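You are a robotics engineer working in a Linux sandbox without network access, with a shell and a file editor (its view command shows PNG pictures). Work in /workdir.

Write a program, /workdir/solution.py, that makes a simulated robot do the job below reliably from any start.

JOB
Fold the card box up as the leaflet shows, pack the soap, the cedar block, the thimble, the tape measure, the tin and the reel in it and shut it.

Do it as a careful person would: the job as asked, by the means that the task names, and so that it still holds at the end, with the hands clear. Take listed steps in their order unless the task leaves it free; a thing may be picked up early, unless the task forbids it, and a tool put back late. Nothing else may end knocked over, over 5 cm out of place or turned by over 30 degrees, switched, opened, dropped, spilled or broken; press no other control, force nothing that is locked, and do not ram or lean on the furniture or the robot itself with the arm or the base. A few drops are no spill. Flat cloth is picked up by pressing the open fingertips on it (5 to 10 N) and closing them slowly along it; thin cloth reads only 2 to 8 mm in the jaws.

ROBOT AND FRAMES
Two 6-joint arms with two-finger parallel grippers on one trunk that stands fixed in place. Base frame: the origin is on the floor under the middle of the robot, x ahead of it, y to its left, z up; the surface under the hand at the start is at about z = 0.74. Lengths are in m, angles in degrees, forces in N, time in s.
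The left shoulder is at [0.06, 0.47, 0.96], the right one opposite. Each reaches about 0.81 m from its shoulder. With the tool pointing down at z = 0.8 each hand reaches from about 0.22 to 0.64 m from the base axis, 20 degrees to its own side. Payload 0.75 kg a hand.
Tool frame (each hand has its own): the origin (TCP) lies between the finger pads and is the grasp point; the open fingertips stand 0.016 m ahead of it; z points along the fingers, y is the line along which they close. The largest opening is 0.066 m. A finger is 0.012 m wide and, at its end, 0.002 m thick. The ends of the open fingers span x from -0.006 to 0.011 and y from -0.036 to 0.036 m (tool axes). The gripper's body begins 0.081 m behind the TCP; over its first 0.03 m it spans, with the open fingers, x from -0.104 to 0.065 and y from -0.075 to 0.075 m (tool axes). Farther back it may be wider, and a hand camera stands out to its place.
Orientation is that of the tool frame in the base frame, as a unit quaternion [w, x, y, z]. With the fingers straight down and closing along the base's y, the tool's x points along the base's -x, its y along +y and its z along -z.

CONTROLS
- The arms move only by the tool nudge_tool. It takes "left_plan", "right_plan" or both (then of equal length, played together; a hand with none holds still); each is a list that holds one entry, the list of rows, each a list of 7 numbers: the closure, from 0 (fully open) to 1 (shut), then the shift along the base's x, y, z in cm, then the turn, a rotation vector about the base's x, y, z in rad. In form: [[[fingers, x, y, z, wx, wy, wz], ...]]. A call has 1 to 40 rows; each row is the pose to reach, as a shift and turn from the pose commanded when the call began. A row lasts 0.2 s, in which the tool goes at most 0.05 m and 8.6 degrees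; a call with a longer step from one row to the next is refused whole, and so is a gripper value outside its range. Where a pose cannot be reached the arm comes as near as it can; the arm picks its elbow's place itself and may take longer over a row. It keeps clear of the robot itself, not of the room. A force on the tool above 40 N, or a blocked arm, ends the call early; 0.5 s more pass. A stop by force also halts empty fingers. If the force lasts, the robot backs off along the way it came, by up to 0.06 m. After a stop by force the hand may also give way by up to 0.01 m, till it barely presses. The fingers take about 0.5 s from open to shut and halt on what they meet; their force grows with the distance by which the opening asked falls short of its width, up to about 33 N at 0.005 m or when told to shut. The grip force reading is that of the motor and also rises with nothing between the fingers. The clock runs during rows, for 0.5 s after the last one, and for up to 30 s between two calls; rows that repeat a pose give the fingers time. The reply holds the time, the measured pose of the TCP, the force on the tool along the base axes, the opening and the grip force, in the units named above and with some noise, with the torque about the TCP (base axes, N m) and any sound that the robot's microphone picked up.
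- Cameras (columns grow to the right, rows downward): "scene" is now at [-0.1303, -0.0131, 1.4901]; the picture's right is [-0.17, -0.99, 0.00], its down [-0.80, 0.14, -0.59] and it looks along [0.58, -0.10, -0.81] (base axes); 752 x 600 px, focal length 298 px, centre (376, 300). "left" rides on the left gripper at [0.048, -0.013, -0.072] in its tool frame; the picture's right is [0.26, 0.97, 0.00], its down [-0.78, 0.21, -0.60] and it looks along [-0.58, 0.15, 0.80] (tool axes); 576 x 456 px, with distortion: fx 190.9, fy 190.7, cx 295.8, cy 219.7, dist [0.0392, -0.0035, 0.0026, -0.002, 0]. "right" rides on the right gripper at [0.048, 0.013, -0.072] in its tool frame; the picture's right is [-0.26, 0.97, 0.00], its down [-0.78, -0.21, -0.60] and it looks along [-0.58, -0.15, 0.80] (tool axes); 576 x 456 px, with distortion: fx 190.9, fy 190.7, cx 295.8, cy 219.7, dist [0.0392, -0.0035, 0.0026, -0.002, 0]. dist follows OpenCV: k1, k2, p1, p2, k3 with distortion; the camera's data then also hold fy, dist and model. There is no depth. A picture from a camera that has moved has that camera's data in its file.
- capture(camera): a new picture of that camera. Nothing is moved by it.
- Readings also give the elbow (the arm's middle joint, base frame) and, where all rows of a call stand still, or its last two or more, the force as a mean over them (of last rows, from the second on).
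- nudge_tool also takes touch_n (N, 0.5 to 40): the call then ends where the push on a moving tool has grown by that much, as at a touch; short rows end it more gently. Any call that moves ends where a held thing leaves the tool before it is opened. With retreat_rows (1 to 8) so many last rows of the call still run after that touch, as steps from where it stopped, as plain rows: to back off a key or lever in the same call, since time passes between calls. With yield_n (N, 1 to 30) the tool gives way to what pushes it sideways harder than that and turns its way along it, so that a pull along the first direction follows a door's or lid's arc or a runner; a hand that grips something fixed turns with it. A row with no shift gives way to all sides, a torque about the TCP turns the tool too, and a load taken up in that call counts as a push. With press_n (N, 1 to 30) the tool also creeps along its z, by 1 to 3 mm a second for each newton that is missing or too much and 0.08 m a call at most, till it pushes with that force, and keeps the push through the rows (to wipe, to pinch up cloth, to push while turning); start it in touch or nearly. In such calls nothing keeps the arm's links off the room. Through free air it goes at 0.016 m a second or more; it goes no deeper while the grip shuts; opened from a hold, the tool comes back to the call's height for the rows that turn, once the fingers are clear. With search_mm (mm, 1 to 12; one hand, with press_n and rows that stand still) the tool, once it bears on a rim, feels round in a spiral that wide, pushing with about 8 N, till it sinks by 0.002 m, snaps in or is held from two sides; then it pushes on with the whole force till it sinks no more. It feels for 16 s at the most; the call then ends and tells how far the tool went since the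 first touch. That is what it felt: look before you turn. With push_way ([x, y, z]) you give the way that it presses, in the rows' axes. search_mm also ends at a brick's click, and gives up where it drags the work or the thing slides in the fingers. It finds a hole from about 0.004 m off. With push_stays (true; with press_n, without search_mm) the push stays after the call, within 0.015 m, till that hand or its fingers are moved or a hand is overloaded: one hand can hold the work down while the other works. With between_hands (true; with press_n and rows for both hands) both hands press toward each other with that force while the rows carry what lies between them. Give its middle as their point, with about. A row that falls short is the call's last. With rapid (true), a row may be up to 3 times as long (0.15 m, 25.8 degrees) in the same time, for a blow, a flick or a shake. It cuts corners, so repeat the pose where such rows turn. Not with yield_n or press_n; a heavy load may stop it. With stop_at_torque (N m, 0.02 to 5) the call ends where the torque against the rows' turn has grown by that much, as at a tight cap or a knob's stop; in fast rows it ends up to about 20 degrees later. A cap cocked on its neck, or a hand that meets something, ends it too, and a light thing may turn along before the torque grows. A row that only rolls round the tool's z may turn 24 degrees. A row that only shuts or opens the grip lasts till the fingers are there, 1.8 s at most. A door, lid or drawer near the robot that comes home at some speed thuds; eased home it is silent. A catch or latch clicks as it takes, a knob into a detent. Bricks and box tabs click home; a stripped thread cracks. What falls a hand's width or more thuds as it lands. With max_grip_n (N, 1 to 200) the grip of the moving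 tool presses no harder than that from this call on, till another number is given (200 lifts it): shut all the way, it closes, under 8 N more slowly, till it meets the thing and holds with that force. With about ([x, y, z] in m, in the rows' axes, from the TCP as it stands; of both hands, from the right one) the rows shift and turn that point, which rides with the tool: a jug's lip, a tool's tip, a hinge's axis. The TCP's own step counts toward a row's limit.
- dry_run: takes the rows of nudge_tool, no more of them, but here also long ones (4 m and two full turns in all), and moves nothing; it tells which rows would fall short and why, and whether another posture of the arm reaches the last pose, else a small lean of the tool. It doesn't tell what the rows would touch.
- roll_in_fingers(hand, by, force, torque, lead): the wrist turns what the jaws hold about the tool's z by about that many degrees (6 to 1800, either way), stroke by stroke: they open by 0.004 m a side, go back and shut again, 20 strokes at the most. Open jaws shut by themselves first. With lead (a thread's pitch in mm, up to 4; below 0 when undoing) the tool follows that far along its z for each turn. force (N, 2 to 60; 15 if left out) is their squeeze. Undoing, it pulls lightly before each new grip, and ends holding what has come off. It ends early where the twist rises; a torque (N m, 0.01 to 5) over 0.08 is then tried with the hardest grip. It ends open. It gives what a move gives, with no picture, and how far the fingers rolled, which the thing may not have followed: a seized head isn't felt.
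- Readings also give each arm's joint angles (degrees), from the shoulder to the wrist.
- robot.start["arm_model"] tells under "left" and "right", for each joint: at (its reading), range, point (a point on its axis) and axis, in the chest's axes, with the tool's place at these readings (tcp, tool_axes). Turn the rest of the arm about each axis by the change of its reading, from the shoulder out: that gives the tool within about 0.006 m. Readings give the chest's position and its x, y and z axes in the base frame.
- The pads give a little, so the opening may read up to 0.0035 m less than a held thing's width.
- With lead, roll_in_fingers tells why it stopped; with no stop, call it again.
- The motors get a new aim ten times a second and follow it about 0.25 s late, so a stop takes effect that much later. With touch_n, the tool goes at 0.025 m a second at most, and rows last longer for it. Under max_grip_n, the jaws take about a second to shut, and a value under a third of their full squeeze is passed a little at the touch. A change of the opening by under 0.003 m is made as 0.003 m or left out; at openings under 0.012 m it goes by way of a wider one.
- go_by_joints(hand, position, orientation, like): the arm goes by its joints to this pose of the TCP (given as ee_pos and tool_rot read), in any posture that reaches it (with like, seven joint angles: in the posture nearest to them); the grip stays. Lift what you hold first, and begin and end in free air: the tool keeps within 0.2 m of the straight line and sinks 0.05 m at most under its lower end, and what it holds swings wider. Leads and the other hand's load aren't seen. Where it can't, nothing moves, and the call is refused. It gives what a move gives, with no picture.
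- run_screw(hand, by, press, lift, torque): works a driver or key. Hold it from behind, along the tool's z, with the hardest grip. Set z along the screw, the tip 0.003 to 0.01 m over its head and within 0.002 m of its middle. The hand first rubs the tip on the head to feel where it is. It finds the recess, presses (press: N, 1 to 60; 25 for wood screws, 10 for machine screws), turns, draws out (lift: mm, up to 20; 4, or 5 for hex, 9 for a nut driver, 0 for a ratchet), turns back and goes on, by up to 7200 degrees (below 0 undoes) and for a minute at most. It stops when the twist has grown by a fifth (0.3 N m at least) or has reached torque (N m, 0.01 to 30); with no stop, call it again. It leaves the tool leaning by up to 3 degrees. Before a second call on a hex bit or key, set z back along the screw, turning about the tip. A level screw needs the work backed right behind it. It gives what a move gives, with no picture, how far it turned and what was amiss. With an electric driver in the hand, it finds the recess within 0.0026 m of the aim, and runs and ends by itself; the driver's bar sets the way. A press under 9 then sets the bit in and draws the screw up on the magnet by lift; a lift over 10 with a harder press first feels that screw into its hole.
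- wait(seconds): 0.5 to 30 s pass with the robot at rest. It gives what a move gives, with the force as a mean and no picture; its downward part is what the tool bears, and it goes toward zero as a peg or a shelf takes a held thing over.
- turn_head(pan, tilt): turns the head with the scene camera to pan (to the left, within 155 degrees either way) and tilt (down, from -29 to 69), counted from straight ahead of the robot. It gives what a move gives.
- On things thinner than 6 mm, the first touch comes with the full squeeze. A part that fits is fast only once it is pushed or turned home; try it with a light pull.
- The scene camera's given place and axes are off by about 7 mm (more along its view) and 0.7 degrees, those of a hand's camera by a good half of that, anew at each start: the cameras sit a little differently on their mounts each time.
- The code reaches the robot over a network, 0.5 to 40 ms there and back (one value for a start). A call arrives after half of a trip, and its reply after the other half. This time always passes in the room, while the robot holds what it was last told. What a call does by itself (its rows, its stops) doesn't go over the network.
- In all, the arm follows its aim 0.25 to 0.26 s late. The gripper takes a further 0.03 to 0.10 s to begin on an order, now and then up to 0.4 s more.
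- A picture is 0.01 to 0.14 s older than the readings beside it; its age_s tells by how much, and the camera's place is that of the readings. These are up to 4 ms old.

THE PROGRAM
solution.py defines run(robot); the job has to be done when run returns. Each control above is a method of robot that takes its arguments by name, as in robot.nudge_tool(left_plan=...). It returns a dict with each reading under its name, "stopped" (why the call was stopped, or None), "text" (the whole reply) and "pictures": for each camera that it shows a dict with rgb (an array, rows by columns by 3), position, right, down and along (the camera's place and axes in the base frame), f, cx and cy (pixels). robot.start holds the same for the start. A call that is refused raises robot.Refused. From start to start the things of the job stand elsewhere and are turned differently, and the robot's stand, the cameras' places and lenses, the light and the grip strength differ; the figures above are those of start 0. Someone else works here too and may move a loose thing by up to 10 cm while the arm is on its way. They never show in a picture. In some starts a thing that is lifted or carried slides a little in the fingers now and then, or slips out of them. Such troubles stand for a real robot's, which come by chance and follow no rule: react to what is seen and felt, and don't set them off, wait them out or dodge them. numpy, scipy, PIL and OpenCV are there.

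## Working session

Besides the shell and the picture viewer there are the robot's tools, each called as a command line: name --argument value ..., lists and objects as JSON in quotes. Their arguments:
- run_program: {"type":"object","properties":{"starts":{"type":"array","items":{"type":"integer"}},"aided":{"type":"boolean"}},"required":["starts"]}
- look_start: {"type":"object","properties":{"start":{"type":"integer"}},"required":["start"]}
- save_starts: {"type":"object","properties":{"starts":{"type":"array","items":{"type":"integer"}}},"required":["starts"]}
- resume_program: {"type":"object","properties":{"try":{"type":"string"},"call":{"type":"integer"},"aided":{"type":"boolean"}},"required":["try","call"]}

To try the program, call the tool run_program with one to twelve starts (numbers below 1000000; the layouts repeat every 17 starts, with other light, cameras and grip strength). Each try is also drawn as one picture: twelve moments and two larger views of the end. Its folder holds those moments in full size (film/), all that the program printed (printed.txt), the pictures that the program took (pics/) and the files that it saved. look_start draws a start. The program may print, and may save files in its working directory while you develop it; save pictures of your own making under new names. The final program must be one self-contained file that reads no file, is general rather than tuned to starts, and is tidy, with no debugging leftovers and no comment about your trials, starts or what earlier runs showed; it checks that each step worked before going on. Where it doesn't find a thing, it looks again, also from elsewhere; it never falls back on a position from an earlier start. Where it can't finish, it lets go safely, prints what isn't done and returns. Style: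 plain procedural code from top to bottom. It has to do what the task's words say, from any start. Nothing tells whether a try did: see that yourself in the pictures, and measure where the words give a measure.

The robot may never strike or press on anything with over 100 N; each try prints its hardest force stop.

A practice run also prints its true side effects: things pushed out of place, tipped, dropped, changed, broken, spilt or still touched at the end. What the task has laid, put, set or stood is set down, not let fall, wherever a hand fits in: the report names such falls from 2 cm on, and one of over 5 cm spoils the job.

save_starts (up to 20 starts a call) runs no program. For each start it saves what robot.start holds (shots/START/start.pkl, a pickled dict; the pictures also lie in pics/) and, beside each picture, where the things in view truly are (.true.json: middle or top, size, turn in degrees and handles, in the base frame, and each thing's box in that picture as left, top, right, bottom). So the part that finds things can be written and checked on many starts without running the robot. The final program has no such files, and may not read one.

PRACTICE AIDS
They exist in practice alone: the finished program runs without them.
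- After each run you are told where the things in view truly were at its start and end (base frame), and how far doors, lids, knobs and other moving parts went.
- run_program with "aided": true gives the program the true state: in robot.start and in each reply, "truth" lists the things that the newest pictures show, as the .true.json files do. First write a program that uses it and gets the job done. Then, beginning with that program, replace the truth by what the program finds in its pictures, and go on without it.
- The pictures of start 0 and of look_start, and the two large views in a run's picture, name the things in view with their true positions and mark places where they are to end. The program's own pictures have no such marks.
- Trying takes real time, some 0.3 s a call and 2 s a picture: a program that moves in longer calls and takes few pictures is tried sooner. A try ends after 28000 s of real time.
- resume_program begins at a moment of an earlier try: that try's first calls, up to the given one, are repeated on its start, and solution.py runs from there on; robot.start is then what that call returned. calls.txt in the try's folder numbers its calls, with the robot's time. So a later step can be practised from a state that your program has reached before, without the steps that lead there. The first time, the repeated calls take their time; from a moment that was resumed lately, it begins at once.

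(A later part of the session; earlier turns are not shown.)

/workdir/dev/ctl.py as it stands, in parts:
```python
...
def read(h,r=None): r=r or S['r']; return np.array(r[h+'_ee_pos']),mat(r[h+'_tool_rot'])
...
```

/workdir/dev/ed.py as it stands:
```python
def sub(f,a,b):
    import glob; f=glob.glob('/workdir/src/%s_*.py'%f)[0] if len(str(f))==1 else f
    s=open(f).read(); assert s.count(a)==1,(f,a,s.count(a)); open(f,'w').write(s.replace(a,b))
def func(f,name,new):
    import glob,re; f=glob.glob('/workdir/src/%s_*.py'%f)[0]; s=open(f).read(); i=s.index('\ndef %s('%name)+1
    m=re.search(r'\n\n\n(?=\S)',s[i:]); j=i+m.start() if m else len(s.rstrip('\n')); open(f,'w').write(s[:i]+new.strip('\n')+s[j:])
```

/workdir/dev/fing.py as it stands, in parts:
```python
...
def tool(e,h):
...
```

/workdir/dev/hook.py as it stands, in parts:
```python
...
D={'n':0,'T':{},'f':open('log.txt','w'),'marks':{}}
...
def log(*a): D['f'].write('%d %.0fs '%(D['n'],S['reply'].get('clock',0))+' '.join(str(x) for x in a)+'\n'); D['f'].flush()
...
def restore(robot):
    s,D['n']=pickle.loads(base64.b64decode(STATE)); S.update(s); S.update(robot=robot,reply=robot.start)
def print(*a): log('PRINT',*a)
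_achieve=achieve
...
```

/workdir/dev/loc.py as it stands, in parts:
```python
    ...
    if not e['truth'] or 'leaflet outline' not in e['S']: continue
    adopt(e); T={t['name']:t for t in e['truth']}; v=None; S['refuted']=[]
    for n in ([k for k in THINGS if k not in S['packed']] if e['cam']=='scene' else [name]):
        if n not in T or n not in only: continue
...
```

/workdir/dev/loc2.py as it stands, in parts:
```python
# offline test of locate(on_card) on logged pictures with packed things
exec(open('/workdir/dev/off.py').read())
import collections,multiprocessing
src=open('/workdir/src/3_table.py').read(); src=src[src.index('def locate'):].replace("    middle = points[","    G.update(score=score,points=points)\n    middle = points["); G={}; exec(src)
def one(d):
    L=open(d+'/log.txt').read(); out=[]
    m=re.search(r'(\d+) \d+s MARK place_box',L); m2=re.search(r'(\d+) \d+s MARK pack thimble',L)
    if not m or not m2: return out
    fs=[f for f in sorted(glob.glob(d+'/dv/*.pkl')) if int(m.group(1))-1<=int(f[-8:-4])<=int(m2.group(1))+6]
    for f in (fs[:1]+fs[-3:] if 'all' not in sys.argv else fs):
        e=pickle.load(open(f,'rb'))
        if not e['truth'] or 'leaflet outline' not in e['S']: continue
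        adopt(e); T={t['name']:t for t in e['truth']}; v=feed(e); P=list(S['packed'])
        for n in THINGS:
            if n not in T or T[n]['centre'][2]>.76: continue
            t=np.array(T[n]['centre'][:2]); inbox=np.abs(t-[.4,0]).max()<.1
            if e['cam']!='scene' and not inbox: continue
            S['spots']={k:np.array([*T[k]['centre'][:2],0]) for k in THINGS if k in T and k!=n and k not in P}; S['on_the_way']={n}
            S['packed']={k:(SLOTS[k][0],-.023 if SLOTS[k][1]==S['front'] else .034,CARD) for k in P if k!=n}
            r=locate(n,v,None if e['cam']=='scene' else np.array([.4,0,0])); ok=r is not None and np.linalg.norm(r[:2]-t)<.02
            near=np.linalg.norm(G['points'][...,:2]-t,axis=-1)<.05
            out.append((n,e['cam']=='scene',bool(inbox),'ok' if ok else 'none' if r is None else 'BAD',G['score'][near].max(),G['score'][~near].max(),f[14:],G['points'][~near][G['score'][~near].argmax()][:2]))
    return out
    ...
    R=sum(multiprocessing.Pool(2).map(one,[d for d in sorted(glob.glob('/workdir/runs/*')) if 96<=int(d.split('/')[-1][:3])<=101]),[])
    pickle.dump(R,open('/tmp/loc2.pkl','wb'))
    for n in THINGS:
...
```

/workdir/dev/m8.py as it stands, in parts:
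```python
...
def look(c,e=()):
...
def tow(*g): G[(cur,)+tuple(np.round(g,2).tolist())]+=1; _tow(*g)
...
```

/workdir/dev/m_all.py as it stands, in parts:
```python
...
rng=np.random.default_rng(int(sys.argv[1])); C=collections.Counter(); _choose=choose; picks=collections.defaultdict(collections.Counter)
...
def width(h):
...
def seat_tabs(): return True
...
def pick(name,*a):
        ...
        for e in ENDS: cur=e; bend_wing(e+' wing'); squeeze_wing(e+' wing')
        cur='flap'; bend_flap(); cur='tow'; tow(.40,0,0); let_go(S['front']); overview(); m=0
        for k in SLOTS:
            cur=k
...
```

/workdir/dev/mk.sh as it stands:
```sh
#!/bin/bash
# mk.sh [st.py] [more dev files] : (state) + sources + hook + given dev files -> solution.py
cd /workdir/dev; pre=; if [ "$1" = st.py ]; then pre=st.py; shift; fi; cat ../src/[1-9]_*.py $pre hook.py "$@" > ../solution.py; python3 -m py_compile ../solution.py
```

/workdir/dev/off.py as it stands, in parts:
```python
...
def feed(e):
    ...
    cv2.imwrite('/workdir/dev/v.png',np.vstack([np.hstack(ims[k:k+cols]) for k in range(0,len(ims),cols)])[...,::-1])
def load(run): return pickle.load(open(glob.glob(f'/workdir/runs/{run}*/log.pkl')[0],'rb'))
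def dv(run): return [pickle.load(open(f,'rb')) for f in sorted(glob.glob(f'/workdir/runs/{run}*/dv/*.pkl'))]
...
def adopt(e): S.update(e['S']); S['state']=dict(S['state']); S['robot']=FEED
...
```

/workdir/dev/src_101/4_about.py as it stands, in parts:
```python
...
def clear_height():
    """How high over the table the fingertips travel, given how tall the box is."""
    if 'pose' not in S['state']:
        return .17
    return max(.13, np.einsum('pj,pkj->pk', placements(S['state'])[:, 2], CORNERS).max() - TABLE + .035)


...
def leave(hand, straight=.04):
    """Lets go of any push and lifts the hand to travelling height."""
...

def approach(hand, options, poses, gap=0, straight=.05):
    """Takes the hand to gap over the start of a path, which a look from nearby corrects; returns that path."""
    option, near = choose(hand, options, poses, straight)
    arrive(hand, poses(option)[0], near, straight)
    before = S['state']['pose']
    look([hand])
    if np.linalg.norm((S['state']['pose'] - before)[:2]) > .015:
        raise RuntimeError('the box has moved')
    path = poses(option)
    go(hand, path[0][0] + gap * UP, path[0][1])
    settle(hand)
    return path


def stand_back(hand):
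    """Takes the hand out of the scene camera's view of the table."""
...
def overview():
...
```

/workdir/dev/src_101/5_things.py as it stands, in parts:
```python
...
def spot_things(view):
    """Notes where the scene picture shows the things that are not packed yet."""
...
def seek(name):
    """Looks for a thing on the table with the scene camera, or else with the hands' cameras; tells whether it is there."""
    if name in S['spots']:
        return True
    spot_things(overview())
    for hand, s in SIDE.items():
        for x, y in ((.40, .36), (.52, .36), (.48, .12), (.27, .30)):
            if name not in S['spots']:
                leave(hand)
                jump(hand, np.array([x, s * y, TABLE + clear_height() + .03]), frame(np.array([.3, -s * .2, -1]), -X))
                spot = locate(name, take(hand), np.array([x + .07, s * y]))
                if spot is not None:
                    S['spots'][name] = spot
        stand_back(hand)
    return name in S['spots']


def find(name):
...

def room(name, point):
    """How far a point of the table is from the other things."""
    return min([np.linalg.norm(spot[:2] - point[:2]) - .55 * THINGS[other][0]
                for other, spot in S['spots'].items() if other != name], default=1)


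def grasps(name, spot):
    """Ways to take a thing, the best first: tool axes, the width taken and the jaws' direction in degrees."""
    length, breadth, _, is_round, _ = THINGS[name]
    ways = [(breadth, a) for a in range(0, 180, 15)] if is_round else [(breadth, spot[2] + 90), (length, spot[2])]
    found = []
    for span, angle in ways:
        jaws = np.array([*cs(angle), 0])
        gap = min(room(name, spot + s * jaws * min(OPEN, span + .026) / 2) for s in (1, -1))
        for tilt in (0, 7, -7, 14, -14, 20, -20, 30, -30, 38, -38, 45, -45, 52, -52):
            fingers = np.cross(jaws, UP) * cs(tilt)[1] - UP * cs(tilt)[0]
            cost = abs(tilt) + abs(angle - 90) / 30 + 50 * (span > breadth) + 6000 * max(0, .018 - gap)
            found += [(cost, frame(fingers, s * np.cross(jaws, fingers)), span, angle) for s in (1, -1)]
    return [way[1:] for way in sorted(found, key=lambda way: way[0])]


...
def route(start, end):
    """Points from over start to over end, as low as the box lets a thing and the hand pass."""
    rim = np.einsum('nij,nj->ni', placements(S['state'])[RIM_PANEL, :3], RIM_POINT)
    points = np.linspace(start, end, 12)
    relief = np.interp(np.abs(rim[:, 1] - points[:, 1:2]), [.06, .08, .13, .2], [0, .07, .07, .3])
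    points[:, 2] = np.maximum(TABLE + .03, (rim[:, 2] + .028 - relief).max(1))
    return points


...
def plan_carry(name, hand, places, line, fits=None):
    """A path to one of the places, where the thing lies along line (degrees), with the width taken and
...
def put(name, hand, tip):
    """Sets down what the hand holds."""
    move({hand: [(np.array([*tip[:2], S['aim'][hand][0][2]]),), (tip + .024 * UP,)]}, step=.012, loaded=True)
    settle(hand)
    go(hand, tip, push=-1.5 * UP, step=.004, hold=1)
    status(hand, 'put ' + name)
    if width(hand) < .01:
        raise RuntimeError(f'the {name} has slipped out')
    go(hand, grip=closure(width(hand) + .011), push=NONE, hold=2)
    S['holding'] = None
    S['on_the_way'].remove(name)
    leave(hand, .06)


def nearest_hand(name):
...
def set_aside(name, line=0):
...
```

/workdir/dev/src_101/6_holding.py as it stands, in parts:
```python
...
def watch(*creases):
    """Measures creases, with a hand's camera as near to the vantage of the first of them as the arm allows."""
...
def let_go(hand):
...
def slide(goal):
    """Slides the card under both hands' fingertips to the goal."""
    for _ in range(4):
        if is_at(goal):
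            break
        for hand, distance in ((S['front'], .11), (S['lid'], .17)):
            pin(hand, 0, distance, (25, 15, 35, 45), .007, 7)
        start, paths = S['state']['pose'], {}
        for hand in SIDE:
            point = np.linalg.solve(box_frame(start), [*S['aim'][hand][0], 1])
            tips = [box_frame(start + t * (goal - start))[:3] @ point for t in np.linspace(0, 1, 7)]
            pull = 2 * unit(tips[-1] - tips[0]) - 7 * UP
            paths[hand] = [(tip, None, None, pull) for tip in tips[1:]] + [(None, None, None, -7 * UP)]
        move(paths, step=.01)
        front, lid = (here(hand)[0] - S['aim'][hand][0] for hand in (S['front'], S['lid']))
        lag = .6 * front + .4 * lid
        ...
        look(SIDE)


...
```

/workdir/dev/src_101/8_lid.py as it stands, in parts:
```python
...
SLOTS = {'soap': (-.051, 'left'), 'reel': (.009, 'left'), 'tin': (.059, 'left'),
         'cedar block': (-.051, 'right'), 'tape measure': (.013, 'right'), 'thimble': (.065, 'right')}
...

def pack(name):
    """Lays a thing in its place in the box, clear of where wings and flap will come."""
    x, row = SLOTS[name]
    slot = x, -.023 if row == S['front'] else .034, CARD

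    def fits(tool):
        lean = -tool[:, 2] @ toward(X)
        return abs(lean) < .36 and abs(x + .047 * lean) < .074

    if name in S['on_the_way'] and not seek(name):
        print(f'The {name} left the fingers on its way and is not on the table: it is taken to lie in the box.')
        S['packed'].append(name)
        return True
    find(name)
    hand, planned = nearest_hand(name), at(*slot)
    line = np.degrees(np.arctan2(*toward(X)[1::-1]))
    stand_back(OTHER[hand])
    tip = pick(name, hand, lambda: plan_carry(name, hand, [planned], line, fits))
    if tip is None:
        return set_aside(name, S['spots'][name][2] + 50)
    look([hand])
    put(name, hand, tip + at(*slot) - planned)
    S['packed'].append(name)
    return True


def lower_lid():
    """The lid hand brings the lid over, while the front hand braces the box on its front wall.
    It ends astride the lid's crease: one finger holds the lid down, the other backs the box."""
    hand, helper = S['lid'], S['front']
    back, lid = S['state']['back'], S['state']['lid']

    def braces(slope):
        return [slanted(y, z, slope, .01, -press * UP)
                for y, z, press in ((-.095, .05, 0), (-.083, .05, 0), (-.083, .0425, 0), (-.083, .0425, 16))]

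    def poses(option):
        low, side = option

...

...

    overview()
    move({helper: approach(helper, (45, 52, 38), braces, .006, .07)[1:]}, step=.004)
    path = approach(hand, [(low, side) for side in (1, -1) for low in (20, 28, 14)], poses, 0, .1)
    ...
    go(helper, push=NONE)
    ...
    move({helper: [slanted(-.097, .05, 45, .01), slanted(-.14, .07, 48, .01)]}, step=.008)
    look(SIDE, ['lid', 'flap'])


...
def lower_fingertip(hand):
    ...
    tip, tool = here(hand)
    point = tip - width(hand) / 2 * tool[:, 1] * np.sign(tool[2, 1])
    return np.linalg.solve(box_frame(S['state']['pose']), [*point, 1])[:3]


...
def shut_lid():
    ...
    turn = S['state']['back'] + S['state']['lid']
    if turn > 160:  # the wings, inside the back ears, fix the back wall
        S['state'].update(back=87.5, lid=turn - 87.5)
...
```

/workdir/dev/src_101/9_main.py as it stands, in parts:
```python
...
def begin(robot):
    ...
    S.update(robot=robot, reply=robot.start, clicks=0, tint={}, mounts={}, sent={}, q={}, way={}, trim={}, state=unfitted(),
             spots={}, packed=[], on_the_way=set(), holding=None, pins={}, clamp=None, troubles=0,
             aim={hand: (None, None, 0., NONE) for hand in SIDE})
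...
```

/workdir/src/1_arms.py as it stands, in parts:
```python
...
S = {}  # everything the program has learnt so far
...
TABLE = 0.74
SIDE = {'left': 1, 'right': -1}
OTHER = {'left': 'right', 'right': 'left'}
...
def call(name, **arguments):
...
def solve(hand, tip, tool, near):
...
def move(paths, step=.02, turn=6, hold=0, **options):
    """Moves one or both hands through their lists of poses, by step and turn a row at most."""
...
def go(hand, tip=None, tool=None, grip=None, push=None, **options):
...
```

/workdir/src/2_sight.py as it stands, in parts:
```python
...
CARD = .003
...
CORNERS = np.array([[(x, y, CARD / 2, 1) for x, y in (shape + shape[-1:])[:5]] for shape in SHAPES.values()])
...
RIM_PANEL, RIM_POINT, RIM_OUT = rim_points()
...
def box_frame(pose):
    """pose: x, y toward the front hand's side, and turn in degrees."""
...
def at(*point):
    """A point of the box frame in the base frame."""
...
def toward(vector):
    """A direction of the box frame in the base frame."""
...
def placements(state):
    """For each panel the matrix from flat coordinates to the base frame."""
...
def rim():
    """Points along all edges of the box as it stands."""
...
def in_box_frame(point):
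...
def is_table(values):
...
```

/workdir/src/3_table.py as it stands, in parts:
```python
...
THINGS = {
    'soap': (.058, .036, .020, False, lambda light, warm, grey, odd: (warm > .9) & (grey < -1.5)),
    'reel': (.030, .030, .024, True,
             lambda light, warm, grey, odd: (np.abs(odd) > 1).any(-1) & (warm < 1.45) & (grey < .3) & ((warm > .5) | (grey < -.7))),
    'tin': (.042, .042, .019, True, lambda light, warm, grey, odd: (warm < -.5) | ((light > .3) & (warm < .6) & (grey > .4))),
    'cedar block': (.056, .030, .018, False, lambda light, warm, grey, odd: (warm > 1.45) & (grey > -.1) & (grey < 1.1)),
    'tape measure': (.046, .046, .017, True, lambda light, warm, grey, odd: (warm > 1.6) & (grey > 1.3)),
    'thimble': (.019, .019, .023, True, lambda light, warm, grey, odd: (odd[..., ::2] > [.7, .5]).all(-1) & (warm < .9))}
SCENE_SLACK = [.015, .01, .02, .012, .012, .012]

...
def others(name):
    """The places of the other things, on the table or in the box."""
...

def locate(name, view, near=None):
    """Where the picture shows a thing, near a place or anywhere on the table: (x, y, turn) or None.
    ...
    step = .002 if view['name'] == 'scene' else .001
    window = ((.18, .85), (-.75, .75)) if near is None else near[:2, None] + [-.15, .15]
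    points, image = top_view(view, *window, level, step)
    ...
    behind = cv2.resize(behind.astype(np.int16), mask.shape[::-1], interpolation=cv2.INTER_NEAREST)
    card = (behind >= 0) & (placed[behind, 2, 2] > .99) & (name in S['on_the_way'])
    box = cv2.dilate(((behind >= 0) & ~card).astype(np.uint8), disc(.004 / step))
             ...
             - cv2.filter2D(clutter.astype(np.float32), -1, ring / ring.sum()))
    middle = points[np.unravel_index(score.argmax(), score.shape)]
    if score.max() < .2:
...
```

```bash
cd /workdir && cat > dev/loc3.py <<'E'
exec(open('/workdir/dev/off.py').read())
src=open('/workdir/src/3_table.py').read(); src=src[src.index('def locate'):].replace("    middle = points[","    G.update(score=score,points=points,image=image,usual=usual,mask=mask,odd=odd)\n    middle = points["); G={}; exec(src)
R=pickle.load(open('/tmp/loc2.pkl','rb'))
def show(p):
    m=G['mask']&(np.linalg.norm(G['points'][...,:2]-p,axis=-1)<.009); l=np.median(G['image'][...,0][is_table(G['image'])])
    return 'im %s us %s'%(np.round(G['image'][m].mean(0)-[l,0,0],2),np.round(G['usual'][m].mean(0)-[l,0,0],2)) if m.any() else '-'
for x in [x for x in R if x[0]=='thimble' and x[5]>.39][:20]:
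    e=pickle.load(open('/workdir/runs/'+x[6],'rb')); adopt(e); T={t['name']:t for t in e['truth']}; v=feed(e); n='thimble'; P=list(S['packed'])
    S['spots']={k:np.array([*T[k]['centre'][:2],0]) for k in THINGS if k in T and k!=n and k not in P}; S['on_the_way']={n}
    S['packed']={k:(SLOTS[k][0],-.023 if SLOTS[k][1]==S['front'] else .034,CARD) for k in P if k!=n}
    locate(n,v,None if e['cam']=='scene' else np.array([.4,0,0])); near=np.linalg.norm(G['points'][...,:2]-T[n]['centre'][:2],axis=-1)<.03
    print(x[6][9:11],x[6][-8:-4],e['cam'][0],'TRUE',show(G['points'][near][G['score'][near].argmax()][:2]),'| FALSE',x[7],show(x[7]))
E
python3 dev/loc3.py
```

```text
6/ 0686 s TRUE im [0.26 0.41 0.66] us [-0.04  1.   -0.01] | FALSE [0.464 0.532] im [0.16 0.54 0.35] us [-0.02  0.55 -0.03]
20 0721 s TRUE im [0.29 0.41 0.64] us [-0.07  0.95  0.06] | FALSE [0.518 0.198] im [-0.8   0.27  0.87] us [-1.03  0.25  0.53]
17 0706 s TRUE im [0.28 0.41 0.59] us [0.02 0.97 0.06] | FALSE [0.522 0.208] im [-0.97  0.25  0.87] us [-1.17  0.24  0.47]
17 0707 l TRUE im [0.31 0.29 0.74] us [-0.08  0.96  0.03] | FALSE [0.343 0.124] im [0.31 0.06 0.49] us [0.12 0.03 0.28]
19 0676 l TRUE im [0.18 0.4  0.68] us [-0.17  0.96  0.  ] | FALSE [0.342 0.132] im [0.22 0.03 0.44] us [0.05 0.   0.22]
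28 0607 s TRUE im [0.32 0.11 0.52] us [0.02 0.   0.02] | FALSE [0.294 0.242] im [-0.14  0.05  0.  ] us [-0.44  0.17 -0.25]
28 0739 s TRUE im [0.24 0.43 0.57] us [-0.12  0.93  0.08] | FALSE [0.294 0.178] im [-0.14  0.02  0.01] us [-0.51  0.13 -0.21]
28 0742 s TRUE im [0.33 0.43 0.57] us [-0.06  0.93  0.08] | FALSE [0.29 0.17] im [-0.06  0.    0.02] us [-0.45  0.13 -0.2 ]
30 0574 s TRUE im [0.26 0.09 0.46] us [ 0.03 -0.03 -0.05] | FALSE [0.684 0.288] im [0.11 0.23 0.33] us [-0.11  0.12  0.01]
30 0692 s TRUE im [0.33 0.38 0.68] us [0.05 0.97 0.04] | FALSE [0.684 0.288] im [0.11 0.22 0.34] us [-0.12  0.11  0.04]
24 0640 s TRUE im [0.2  0.14 0.56] us [ 0.02 -0.02 -0.03] | FALSE [ 0.84  -0.264] im [0.67 0.23 0.63] us [0.27 0.2  0.29]
24 0757 s TRUE im [0.28 0.38 0.71] us [-0.    0.97  0.05] | FALSE [0.51  0.206] im [-0.71  0.23  0.92] us [-0.88  0.14  0.47]
25 0680 l TRUE im [0.22 0.34 0.7 ] us [-0.2   0.96  0.01] | FALSE [0.359 0.113] im [0.15 0.04 0.44] us [0.02 0.03 0.23]
27 0599 s TRUE im [0.26 0.16 0.44] us [ 0.03 -0.03  0.  ] | FALSE [ 0.84  -0.212] im [0.59 0.26 0.61] us [0.15 0.24 0.27]
27 0701 s TRUE im [0.23 0.49 0.66] us [-0.06  0.97  0.11] | FALSE [ 0.84  -0.212] im [0.59 0.26 0.61] us [0.14 0.24 0.27]
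27 0704 s TRUE im [0.22 0.49 0.68] us [-0.05  0.97  0.12] | FALSE [ 0.842 -0.212] im [0.6  0.28 0.6 ] us [0.13 0.26 0.25]
27 0705 l TRUE im [0.26 0.4  0.63] us [-0.1   0.94  0.1 ] | FALSE [0.345 0.127] im [0.26 0.05 0.49] us [0.08 0.   0.29]
29 0659 s TRUE im [0.46 0.64 0.7 ] us [0.08 0.97 0.3 ] | FALSE [0.51 0.2 ] im [-0.86  0.22  0.83] us [-1.09  0.21  0.47]
31 0707 l TRUE im [0.21 0.37 0.69] us [-0.14  0.95  0.05] | FALSE [0.346 0.125] im [0.24 0.04 0.46] us [0.07 0.   0.26]
32 0704 s TRUE im [0.25 0.43 0.64] us [-0.04  0.96  0.02] | FALSE [0.512 0.206] im [-0.85  0.28  0.79] us [-1.04  0.14  0.45]
```

```bash
cd /workdir && python3 - <<'E'
exec(open('dev/ed.py').read())
sub(3,"""    'thimble': (.019, .019, .023, True, lambda light, warm, grey, odd: (odd[..., ::2] > [.7, .5]).all(-1) & (warm < .9))}""",
"""    'thimble': (.019, .019, .023, True,
                lambda light, warm, grey, odd: (odd[..., ::2] > .7).all(-1) & (light > -.15) & (warm < .9) & (grey > .2))}""")
sub(3,"window = ((.18, .85), (-.75, .75)) if near","window = ((.18, .81), (-.75, .75)) if near")
s=open('dev/loc.py').read().replace("S['refuted']=[]","S['on_the_way']=set(); P=list(S['packed']); S['packed']={}").replace("k not in S['packed']]","k not in P]"); open('dev/loc.py','w').write(s)
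E
python3 dev/loc2.py | grep thimble; python3 dev/loc.py new thimble | cut -c1-150 | tail -20
```

```text
thimble scene table {'ok': 16} true [0.667 0.811 0.894] other [0.055 0.223 0.356]
thimble scene box {'ok': 26, 'none': 2, 'BAD': 2} true [0.136 0.391 0.471] other [0.06  0.3   0.411]
thimble hand box {'ok': 15} true [0.3   0.488 0.625] other [0.    0.067 0.23 ]
101_start33/dv/0731.pkl scene thimble BAD None [ 0.475 -0.27 ] -0.67 0.00 [ 0.334 -0.49 ]
101_start33/dv/0733.pkl left thimble BAD None [ 0.475 -0.27 ] -1.00 0.00 [ 0.551 -0.11 ]
101_start33/dv/0735.pkl left thimble BAD None [ 0.475 -0.27 ] -1.00 -1.00 [ 0.335 -0.41 ]
101_start33/dv/0737.pkl left thimble BAD [  0.63   -0.301 135.187] [ 0.475 -0.27 ] -0.88 0.32 [ 0.635 -0.302]
101_start33/dv/0739.pkl left thimble BAD [   0.63    -0.3   -171.469] [ 0.475 -0.27 ] -1.00 0.31 [ 0.635 -0.301]
101_start33/dv/0746.pkl right thimble BAD None [ 0.475 -0.27 ] 0.00 0.00 [ 0.479 -0.343]
101_start33/dv/0756.pkl scene thimble BAD None [ 0.475 -0.27 ] -0.67 0.00 [ 0.246 -0.484]
101_start33/dv/0758.pkl left thimble BAD None [ 0.475 -0.27 ] -1.00 0.00 [ 0.556 -0.114]
101_start33/dv/0760.pkl left thimble BAD None [ 0.475 -0.27 ] -1.00 -1.00 [ 0.335 -0.41 ]
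101_start33/dv/0762.pkl left thimble BAD [  0.629  -0.302 137.213] [ 0.475 -0.27 ] -0.88 0.30 [ 0.635 -0.303]
101_start33/dv/0764.pkl left thimble BAD [  0.63  -0.3  155.61] [ 0.475 -0.27 ] -1.00 0.28 [ 0.635 -0.301]
101_start33/dv/0771.pkl right thimble BAD None [ 0.475 -0.27 ] 0.00 0.00 [ 0.469 -0.363]
101_start33/dv/0785.pkl scene thimble BAD None [ 0.48  -0.267] -0.72 0.00 [0.628 0.354]
101_start33/dv/0787.pkl left thimble BAD None [ 0.48  -0.267] -1.00 0.00 [ 0.571 -0.119]
101_start33/dv/0789.pkl left thimble BAD None [ 0.48  -0.267] -1.00 -1.00 [ 0.34  -0.407]
101_start33/dv/0791.pkl left thimble BAD [  0.635  -0.307 138.56 ] [ 0.48  -0.267] -0.76 0.34 [ 0.64  -0.308]
101_start33/dv/0793.pkl left thimble BAD [  0.635  -0.305 178.622] [ 0.48  -0.267] -1.00 0.35 [ 0.64  -0.306]
101_start33/dv/0796.pkl right thimble BAD None [ 0.48  -0.267] -0.01 0.00 [ 0.404 -0.342]
101_start33/dv/0798.pkl right thimble BAD None [ 0.48  -0.267] -0.05 0.00 [ 0.617 -0.352]
[(('thimble', False, False), 16), (('thimble', False, True), 48), (('thimble', True, False), 3), (('thimble', True, True), 102)]
numpy/_core/fromnumeric.py:3860: RuntimeWarning: Mean of empty slice.
  return _methods._mean(a, axis=axis, dtype=dtype,
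numpy/_core/_methods.py:144: RuntimeWarning: invalid value encountered in divide
  ret = ret.dtype.type(ret / rcount)
```

```bash
cd /workdir && python3 - <<'E'
exec(open('dev/ed.py').read())
sub(5,"for x, y in ((.40, .36), (.52, .36), (.48, .12), (.27, .30)):","for x, y in ((.40, .36), (.52, .36), (.48, .12), (.32, .06), (.27, .30)):")
func(5,'room','''
def room(name, point):
    """How far a point of the table is from the other things and from the box's walls."""
    edges = rim()
    walls = np.linalg.norm(edges[edges[:, 2] > TABLE + .02, :2] - point[:2], axis=1) - .006
    return min([*walls, *(np.linalg.norm(place - point[:2]) - .55 * THINGS[other][0] for other, place in others(name).items())],
               default=1)


def is_in_box(name):
    return name in S['spots'] and np.all(np.abs(in_box_frame([*S['spots'][name][:2], TABLE])[:2]) < [.0965, .0815])


def is_by_lid(name):
    """Whether the open lid leaves the hand no room over a thing on the table."""
    edges = rim()
    distances = np.linalg.norm(edges[:, :2] - S['spots'][name][:2], axis=1)
    return not is_in_box(name) and np.any((edges[:, 2] > TABLE + .065) & (distances < .1))
''')
sub(5,"""        for tilt in (0, 7, -7, 14, -14, 20, -20, 30, -30, 38, -38, 45, -45, 52, -52):
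""","""        if gap < .008 and name in S['on_the_way'] and is_in_box(name):
            continue
        for tilt in (0, 7, -7, 14, -14, 20, -20, 30, -30, 38, -38, 45, -45, 52, -52):
""")
sub(5,"""    rim = np.einsum('nij,nj->ni', placements(S['state'])[RIM_PANEL, :3], RIM_POINT)
    points = np.linspace(start, end, 12)
    relief = np.interp(np.abs(rim[:, 1] - points[:, 1:2]), [.06, .08, .13, .2], [0, .07, .07, .3])
    points[:, 2] = np.maximum(TABLE + .03, (rim[:, 2] + .028 - relief).max(1))
""","""    edges, points = rim(), np.linspace(start, end, 12)
    relief = np.interp(np.abs(edges[:, 1] - points[:, 1:2]), [.06, .08, .13, .2], [0, .07, .07, .3])
    points[:, 2] = np.maximum(TABLE + .03, (edges[:, 2] + .028 - relief).max(1))
""")
sub(4,"np.einsum('pj,pkj->pk', placements(S['state'])[:, 2], CORNERS).max() - TABLE + .035)","rim()[:, 2].max() - TABLE + .035)")
sub(4,'''def approach(hand, options, poses, gap=0, straight=.05):''','''def confirm(hands, creases=()):
    """Looks at a box that should be about where it was."""
    before = S['state']['pose']
    look(hands, creases)
    if np.linalg.norm((S['state']['pose'] - before)[:2]) > .015:
        raise RuntimeError('the box has moved')


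def approach(hand, options, poses, gap=0, straight=.05):''')
sub(4,'''    before = S['state']['pose']
    look([hand])
    if np.linalg.norm((S['state']['pose'] - before)[:2]) > .015:
        raise RuntimeError('the box has moved')
    path = poses''','''    confirm([hand])
    path = poses''')
func(8,'place_box','''
def place_box(y=0):
    tow(.40, y, 0)
    let_go(S['front'])
    spot_things(overview())
    return True


def uncover(name):
    """Tows the box out of the way, sets aside a thing that lay by or under the lid, and tows the box back."""
    if S['state']['pose'][1] < .1:
        place_box(.18)
    if seek(name) and not is_in_box(name):
        set_aside(name)
    place_box()
''')
func(8,'pack','''
def pack(name):
    """Lays a thing in its place in the box, clear of where wings and flap will come."""
    x, row = SLOTS[name]
    slot = x, -.023 if row == S['front'] else .034, CARD

    def fits(tool):
        lean = -tool[:, 2] @ toward(X)
        return abs(lean) < .36 and abs(x + .047 * lean) < .074

    if S['state']['pose'][1] > .1 or not seek(name) or is_by_lid(name):
        uncover(name)
    if name in S['on_the_way'] and name not in S['spots']:
        print(f'The {name} left the fingers and is not seen again: it may lie on the lid, and slide in from there.')
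        S['packed'][name] = slot
        return True
    find(name)
    hand, planned = nearest_hand(name), at(*slot)
    line = np.degrees(np.arctan2(*toward(X)[1::-1]))

    def planner():
        in_place = np.linalg.norm(S['spots'][name][:2] - planned[:2]) < .015
        return None if in_place or is_by_lid(name) else plan_carry(name, hand, [planned], line, fits)

    stand_back(OTHER[hand])
    tip = pick(name, hand, planner)
    if tip is not None:
        look([hand])
        put(name, hand, tip + at(*slot) - planned)
    elif is_in_box(name):
        slot = in_box_frame([*S['spots'].pop(name)[:2], TABLE + CARD])
    else:
        return None if is_by_lid(name) else set_aside(name, S['spots'][name][2] + 50)
    S['packed'][name] = slot
    return True
''')
sub(8,"""    hand, helper = S['lid'], S['front']
    back, lid = S['state']['back'], S['state']['lid']
""","""    hand, helper = S['lid'], S['front']
    stand_back(hand)
    watch('flap', 'back', 'lid')
    back, lid = S['state']['back'], S['state']['lid']
""")
sub(8,"    overview()\n    move({helper: approach","    move({helper: approach")
sub(8,"    look(SIDE, ['lid', 'flap'])","    confirm(SIDE, ['lid', 'flap'])")
sub(8,"""    point = tip - width(hand) / 2 * tool[:, 1] * np.sign(tool[2, 1])
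    return np.linalg.solve(box_frame(S['state']['pose']), [*point, 1])[:3]""","""    return in_box_frame(tip - width(hand) / 2 * tool[:, 1] * np.sign(tool[2, 1]))""")
sub(8,"    if turn > 160:  #","    if 160 < turn < 195:  #")
sub(9,"packed=[]","packed={}")
sub(6,"""            point = np.linalg.solve(box_frame(start), [*S['aim'][hand][0], 1])
""","""            point = [*in_box_frame(S['aim'][hand][0]), 1]
""")
E
grep -n "packed" src/*.py dev/m_all.py dev/mock.py dev/m5.py dev/m8.py | cut -c1-150; cat dev/m_all.py; cat dev/mock.py | head -60
```

```text
src/3_table.py:75:    places = {**S['spots'], **{other: at(*place) for other, place in S['packed'].items()}}
src/3_table.py:103:        if name == 'thimble' or other in S['packed']:
src/5_things.py:4:    """Notes where the scene picture shows the things that are not packed yet."""
src/5_things.py:6:        spot = None if name in S['packed'] else locate(name, view)
src/8_lid.py:163:        S['packed'][name] = slot
src/8_lid.py:182:    S['packed'][name] = slot
src/9_main.py:9:             spots={}, packed={}, on_the_way=set(), holding=None, pins={}, clamp=None, troubles=0,
src/9_main.py:83:        print('The box is folded, packed and shut.')
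src/9_main.py:85:        print(f'Not done: "{step}" and the steps after it.  Packed: {", ".join(S["packed"]) or "nothing"}.')
dev/m_all.py:46:            else: raise RuntimeError('not packed')
dev/m5.py:36:            else: raise RuntimeError('not packed from %s'%p0)
exec(open('/workdir/dev/sim.py').read())
import collections,traceback
rng=np.random.default_rng(int(sys.argv[1])); C=collections.Counter(); _choose=choose; picks=collections.defaultdict(collections.Counter)
def choose(h,o,p,*a):
    r=_choose(h,o,p,*a)
    if len(o)>1: picks[p.__qualname__.split('.')[0]+' '+cur][r[0]]+=1
    return r
def look(c,e=()):
    if 'shut_lid' in [f.name for f in traceback.extract_stack()]: return
    S['state'].update({k:{'back':44 if S['state']['flap']<40 else 26,'lid':14}.get(k,S['state'][k])+rng.normal()*4 for k in e})
    if traceback.extract_stack()[-2].name in('slide','tow'): S['state']['pose']=S['state']['pose']+rng.uniform(-1,1,3)*[.0069,.012,2.9]
_w=width
def width(h):
    N=[f.name for f in traceback.extract_stack()]
    return .064 if 'crack' in N else .009 if N[-2]=='roll_wall' else sys._getframe(1).f_locals.get('span',THINGS[NAME][1]) if N[-2] in('pick','put') else _w(h)
def seat_tabs(): return True
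_lf=lower_fingertip
def lower_fingertip(h): return np.array([0,.0825,.04]) if h==S['lid'] else _lf(h)
def locate(name,view,near=None): return near
_pick=pick
def pick(name,*a):
    global NAME; NAME=name; return _pick(name,*a)
_tow=tow
def tow(*g): picks['tow '+cur][tuple(np.round(g,2).tolist())]+=1; _tow(*g)
LAY=pickle.load(open('/workdir/dev/lay.pkl','rb'))
for st,(pose,front,edge,leaf) in LAY.items():
    setup(pose,front,edge,leaf); t0=time.time()
    T=json.load(open(glob.glob(f'/workdir/shots/{st}/pics/*scene.true.json')[0])); T=T if isinstance(T,list) else T.get('things',T)
    S['spots']={t['name']:np.array([*t['centre'][:2],t['yaw']]) for t in T if t['name'] in THINGS}; S['ends']=(-.58,.52)
    for k in SIDE: S['state'][k]=rng.normal(size=6)*np.radians([.6,.3,.3,2.5,2,3])
    for h in SIDE: resume(h)
    try:
        cur='clear'; n=0
        for name,(x,y,_) in list(S['spots'].items()):
            if abs(y)<.365 and x<max(.67,edge+.38): set_aside(name); n+=1
        for e in ENDS: cur=e; fold_side(e)
        for k in('near back ear','far back ear','near front ear','far front ear'): cur=k; fold_ear(k)
        cur='front'; fold_front(); cur='roll'; roll_wall(); cur='lid'; raise_lid()
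        for e in ENDS: cur=e; bend_wing(e+' wing'); squeeze_wing(e+' wing')
        cur='flap'; bend_flap(); cur='tow'; tow(.40,0,0); let_go(S['front']); overview(); m=0
        for k in SLOTS:
            cur=k
            for i in range(6):
                if pack(k): break
                m+=1
            else: raise RuntimeError('not packed')
        cur='shut'; shut_lid(); cur='shut2'; S['state'].update(back=54+rng.normal()*4,lid=50+rng.normal()*4,flap=66); S['state']['pose']=S['state']['pose']+rng.uniform(-1,1,3)*[.01,.02,5]; shut_lid(); cur='shut3'; S['state']['lid']=85; shut_lid()
        print(st,'ok %.0f s %d calls'%(S['robot'].t,S['robot'].calls),n,m,'cpu %.0f'%(time.time()-t0))
    except RuntimeError as e: print(st,cur,e,[f.name for f in traceback.extract_tb(e.__traceback__)[1:]],S['state']['pose'],edge,leaf)
for k,v in picks.items(): print(k,dict(v))
# offline reach check: exec after the libs
class Mock:
    def __init__(s):
        s.q={h:np.radians([45,8,85,0,88,45])*[SIDE[h]*SIDE[h],1,1,1,1,1] for h in SIDE}; s.g={h:0. for h in SIDE}; s.start=s.reply()
    def reply(s):
        r=dict(clock=0,text='',stopped=None)
        for h in SIDE:
            q=s.q[h]+sag(h,s.q[h]); p,R=fk(h,q); r.update({h+'_ee_pos':p,h+'_tool_rot':quat(R),h+'_joint angles':np.degrees(np.insert(q,2,0)),h+'_force':[0,0,0],h+'_grip_width':.066*(1-s.g[h])})
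        return r
    def go_by_joints(s,hand,position,orientation,like): s.q[hand]=np.radians(np.delete(like,2)); return s.reply()
    def nudge_tool(s,**k):
        for h in SIDE:
            if h+'_plan' in k:
                p,R=fk(h,s.q[h]); last=np.zeros(7)
                for w in np.array(k[h+'_plan'][0]):
                    if np.linalg.norm(w[1:4]-last[1:4])>5 or np.linalg.norm(rvec(rot(w[4:])@rot(last[4:]).T))>.15: print('ROW TOO LONG',h,w-last)
                    last=w; s.q[h]=ik(h,p+w[1:4]/100,rot(w[4:])@R,s.q[h]); s.g[h]=w[0]; s.worst(h)
        return s.reply()
    def worst(s,h):
        q=s.q[h]; p,R=fk(h,q); b=p+R@TIP+BODY@R.T
        m=[n for n,c in(('sing',abs(q[4])<.2),('table',b[:,2].min()<TABLE+.003),('plat',np.any((b[:,0]<.19)&(b[:,2]<.845)))) if c]
        if m and m!=S.get('m'): print('WARN',S['n'],h,m,np.round(np.degrees(q)))
        S['m']=m
    def wait(s,seconds): return s.reply()
    def capture(s,camera): return dict(text='',pictures={camera:None})
def why(h,poses):
    q=np.zeros(6); out=[]
    for p,R,*_ in poses:
        q=ik(h,p-R@TIP,R,q); b=p+BODY@R.T
        if q is None: return 'far'
        out.append([*np.degrees(q),1000*(b[:,2].min()-TABLE),1000*np.where(b[:,2]<.85,b[:,0]-.195,.999).min()])
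    return np.round(np.min(out,0)),np.round(np.max(out,0))
def choose(h,options,poses):
    for o in options:
        P=poses(o)
        if reaches(h,[(P[0][0]+.05*UP,P[0][1])]+P): print('   chose',o); return P
    for o in options: print(o,why(h,poses(o)))
    raise ValueError('no way to reach')
def look(*a,**k): pass
def log(*a): pass
def settle(*a,**k): pass
def setup(x,y,yaw=180,**A):
    begin(Mock()); S['dq']=DQ7; S['F'],S['B']='left','right'; S['A']={n:0. for n in CREASES}; S['A'].update({k.replace('_',' '):v for k,v in A.items()}); setbox(x,y,np.radians(yaw))
    S['T']={'card box '+tname(n):{'now':0} for n in CREASES}; S['press']=15
    for h in SIDE: jump(h,np.array([.36,.27*SIDE[h],.97]),frame([0,-.35*SIDE[h],-1],[-.2,SIDE[h],0]))
```

```bash
cd /workdir && python3 - <<'E'
exec(open('dev/ed.py').read())
sub(5,"""    S['on_the_way'].remove(name)
    leave(hand, .06)""","""    leave(hand, .06)
    S['on_the_way'].remove(name)""")
s=open('dev/m_all.py').read()
s=s.replace("overview(); m=0","overview(); m=0\n        cur='uncover'; tow(.40,.18,0); let_go(S['front']); overview(); keep=S['spots']['thimble']; S['spots']['thimble']=at(rng.uniform(-.1,.1),rng.uniform(.38,.46),0); set_aside('thimble'); S['spots']['thimble']=keep; tow(.4,0,0); let_go(S['front']); overview()")
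s=s.replace("def seat_tabs()","def spot_things(v): pass\ndef seat_tabs()")
open('dev/m_all.py','w').write(s)
s=open('dev/hook.py').read()
s=s.replace("S.update(robot=robot,reply=robot.start)","S.update(robot=robot,reply=robot.start)\n    if isinstance(S['packed'],list): S['packed']={k:(SLOTS[k][0],-.023 if SLOTS[k][1]==S['front'] else .034,CARD) for k in S['packed']}")
open('dev/hook.py','w').write(s)
E
grep -n "packed" dev/sim.py; (python3 dev/m_all.py 1 > /tmp/m1.txt 2>&1 &  python3 dev/m_all.py 2 > /tmp/m2.txt 2>&1; wait); grep -hE '^[0-9]' /tmp/m1.txt /tmp/m2.txt | cut -c1-220 | awk '{printf "%s; ", $0}'; grep -E "Error|Trace" /tmp/m1.txt | head
```

```text
0 ok 1131 s 501 calls 4 0 cpu 3; 1 ok 1139 s 500 calls 4 0 cpu 3; 2 ok 1146 s 508 calls 4 0 cpu 3; 3 ok 1165 s 523 calls 6 0 cpu 3; 4 ok 1169 s 524 calls 5 0 cpu 3; 5 ok 1155 s 512 calls 4 0 cpu 3; 6 ok 1113 s 490 calls 3 0 cpu 3; 7 ok 1149 s 513 calls 5 0 cpu 3; 8 ok 1112 s 491 calls 3 0 cpu 3; 9 ok 1153 s 512 calls 4 0 cpu 3; 10 ok 1120 s 492 calls 2 0 cpu 3; 11 ok 1149 s 510 calls 4 1 cpu 3; 12 ok 1143 s 512 calls 4 0 cpu 3; 13 ok 1142 s 503 calls 3 1 cpu 4; 14 ok 1114 s 491 calls 3 0 cpu 3; 15 ok 1118 s 491 calls 3 0 cpu 3; 16 ok 1138 s 501 calls 4 0 cpu 3; 0 ok 1139 s 503 calls 4 0 cpu 3; 1 ok 1134 s 501 calls 4 0 cpu 3; 2 ok 1135 s 501 calls 4 0 cpu 3; 3 ok 1166 s 521 calls 6 0 cpu 3; 4 ok 1147 s 511 calls 5 0 cpu 3; 5 ok 1153 s 512 calls 4 0 cpu 3; 6 ok 1117 s 490 calls 3 0 cpu 3; 7 ok 1146 s 511 calls 5 0 cpu 3; 8 ok 1115 s 493 calls 3 0 cpu 3; 9 ok 1155 s 512 calls 4 0 cpu 3; 10 ok 1099 s 481 calls 2 0 cpu 3; 11 ok 1156 s 510 calls 4 1 cpu 4; 12 ok 1131 s 501 calls 4 0 cpu 3; 13 ok 1137 s 503 calls 3 1 cpu 4; 14 ok 1111 s 491 calls 3 0 cpu 3; 15 ok 1123 s 493 calls 3 0 cpu 3; 16 ok 1134 s 503 calls 4 0 cpu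 3; 
```

```bash
cd /workdir && python3 -c "
import pickle
print({k:v[1][0] for k,v in pickle.load(open('dev/lay.pkl','rb')).items()})"
cat > dev/droptest.py <<'E'
# drops some things on purpose on their way into the box, to test the recovery
_move=move; _pack=pack
def pack(name):
    if 'drops' not in D:
        seed=int(1e4*abs(S['robot'].start['pictures']['scene']['position'][0]))+int(1e4*abs(S['robot'].start['left_ee_pos'][1])); g=np.random.default_rng(seed)
        F=[k for k in SLOTS if SLOTS[k][1]==S['front']]; L=[k for k in SLOTS if k not in F]; g.shuffle(L)
        D['drops']={F[g.integers(3)]:g.choice([-.125,-.105,-.06,-.045]),L[0]:g.choice([.31,.28]),L[1]:g.choice([.22,.16,.10,.06])}; log('PRINT drops',D['drops'])
    D['name']=name
    try: return _pack(name)
    finally: D['name']=None
def move(paths,*a,**k):
    y=D.get('drops',{}).get(D.get('name'))
    if k.get('loaded') and y is not None and traceback.extract_stack()[-2].name=='pick' and traceback.extract_stack()[-3].name=='pack':
        (h,P),=paths.items(); ys=[in_box_frame(p[0])[1] for p in P]; s=np.sign(y); i=next((i for i,v in enumerate(ys) if s*v<s*y),None)
        if i:
            del D['drops'][D['name']]; t=(y-ys[i-1])/(ys[i]-ys[i-1])
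            _move({h:P[:i]+[(P[i-1][0]+t*(P[i][0]-P[i-1][0]),P[i][1])]},*a,**k); go(h,grip=.05,hold=2,max_grip_n=200); call('wait',seconds=1); call('capture',camera='scene'); call('capture',camera=h)
            tr=D['T'][D['name']]; raise RuntimeError('TEST DROP at %.3f -> %s tilt %s%s'%(y,np.round(in_box_frame(tr['centre']),3),tr['tilt'],'' if tr['n']>=D['n']-1 else ' (stale)'))
    return _move(paths,*a,**k)
E
dev/mk.sh e.py droptest.py
```

```text
{0: 'l', 1: 'l', 2: 'l', 3: 'l', 4: 'l', 5: 'l', 6: 'r', 7: 'l', 8: 'l', 9: 'l', 10: 'l', 11: 'r', 12: 'l', 13: 'l', 14: 'l', 15: 'l', 16: 'l'}
```

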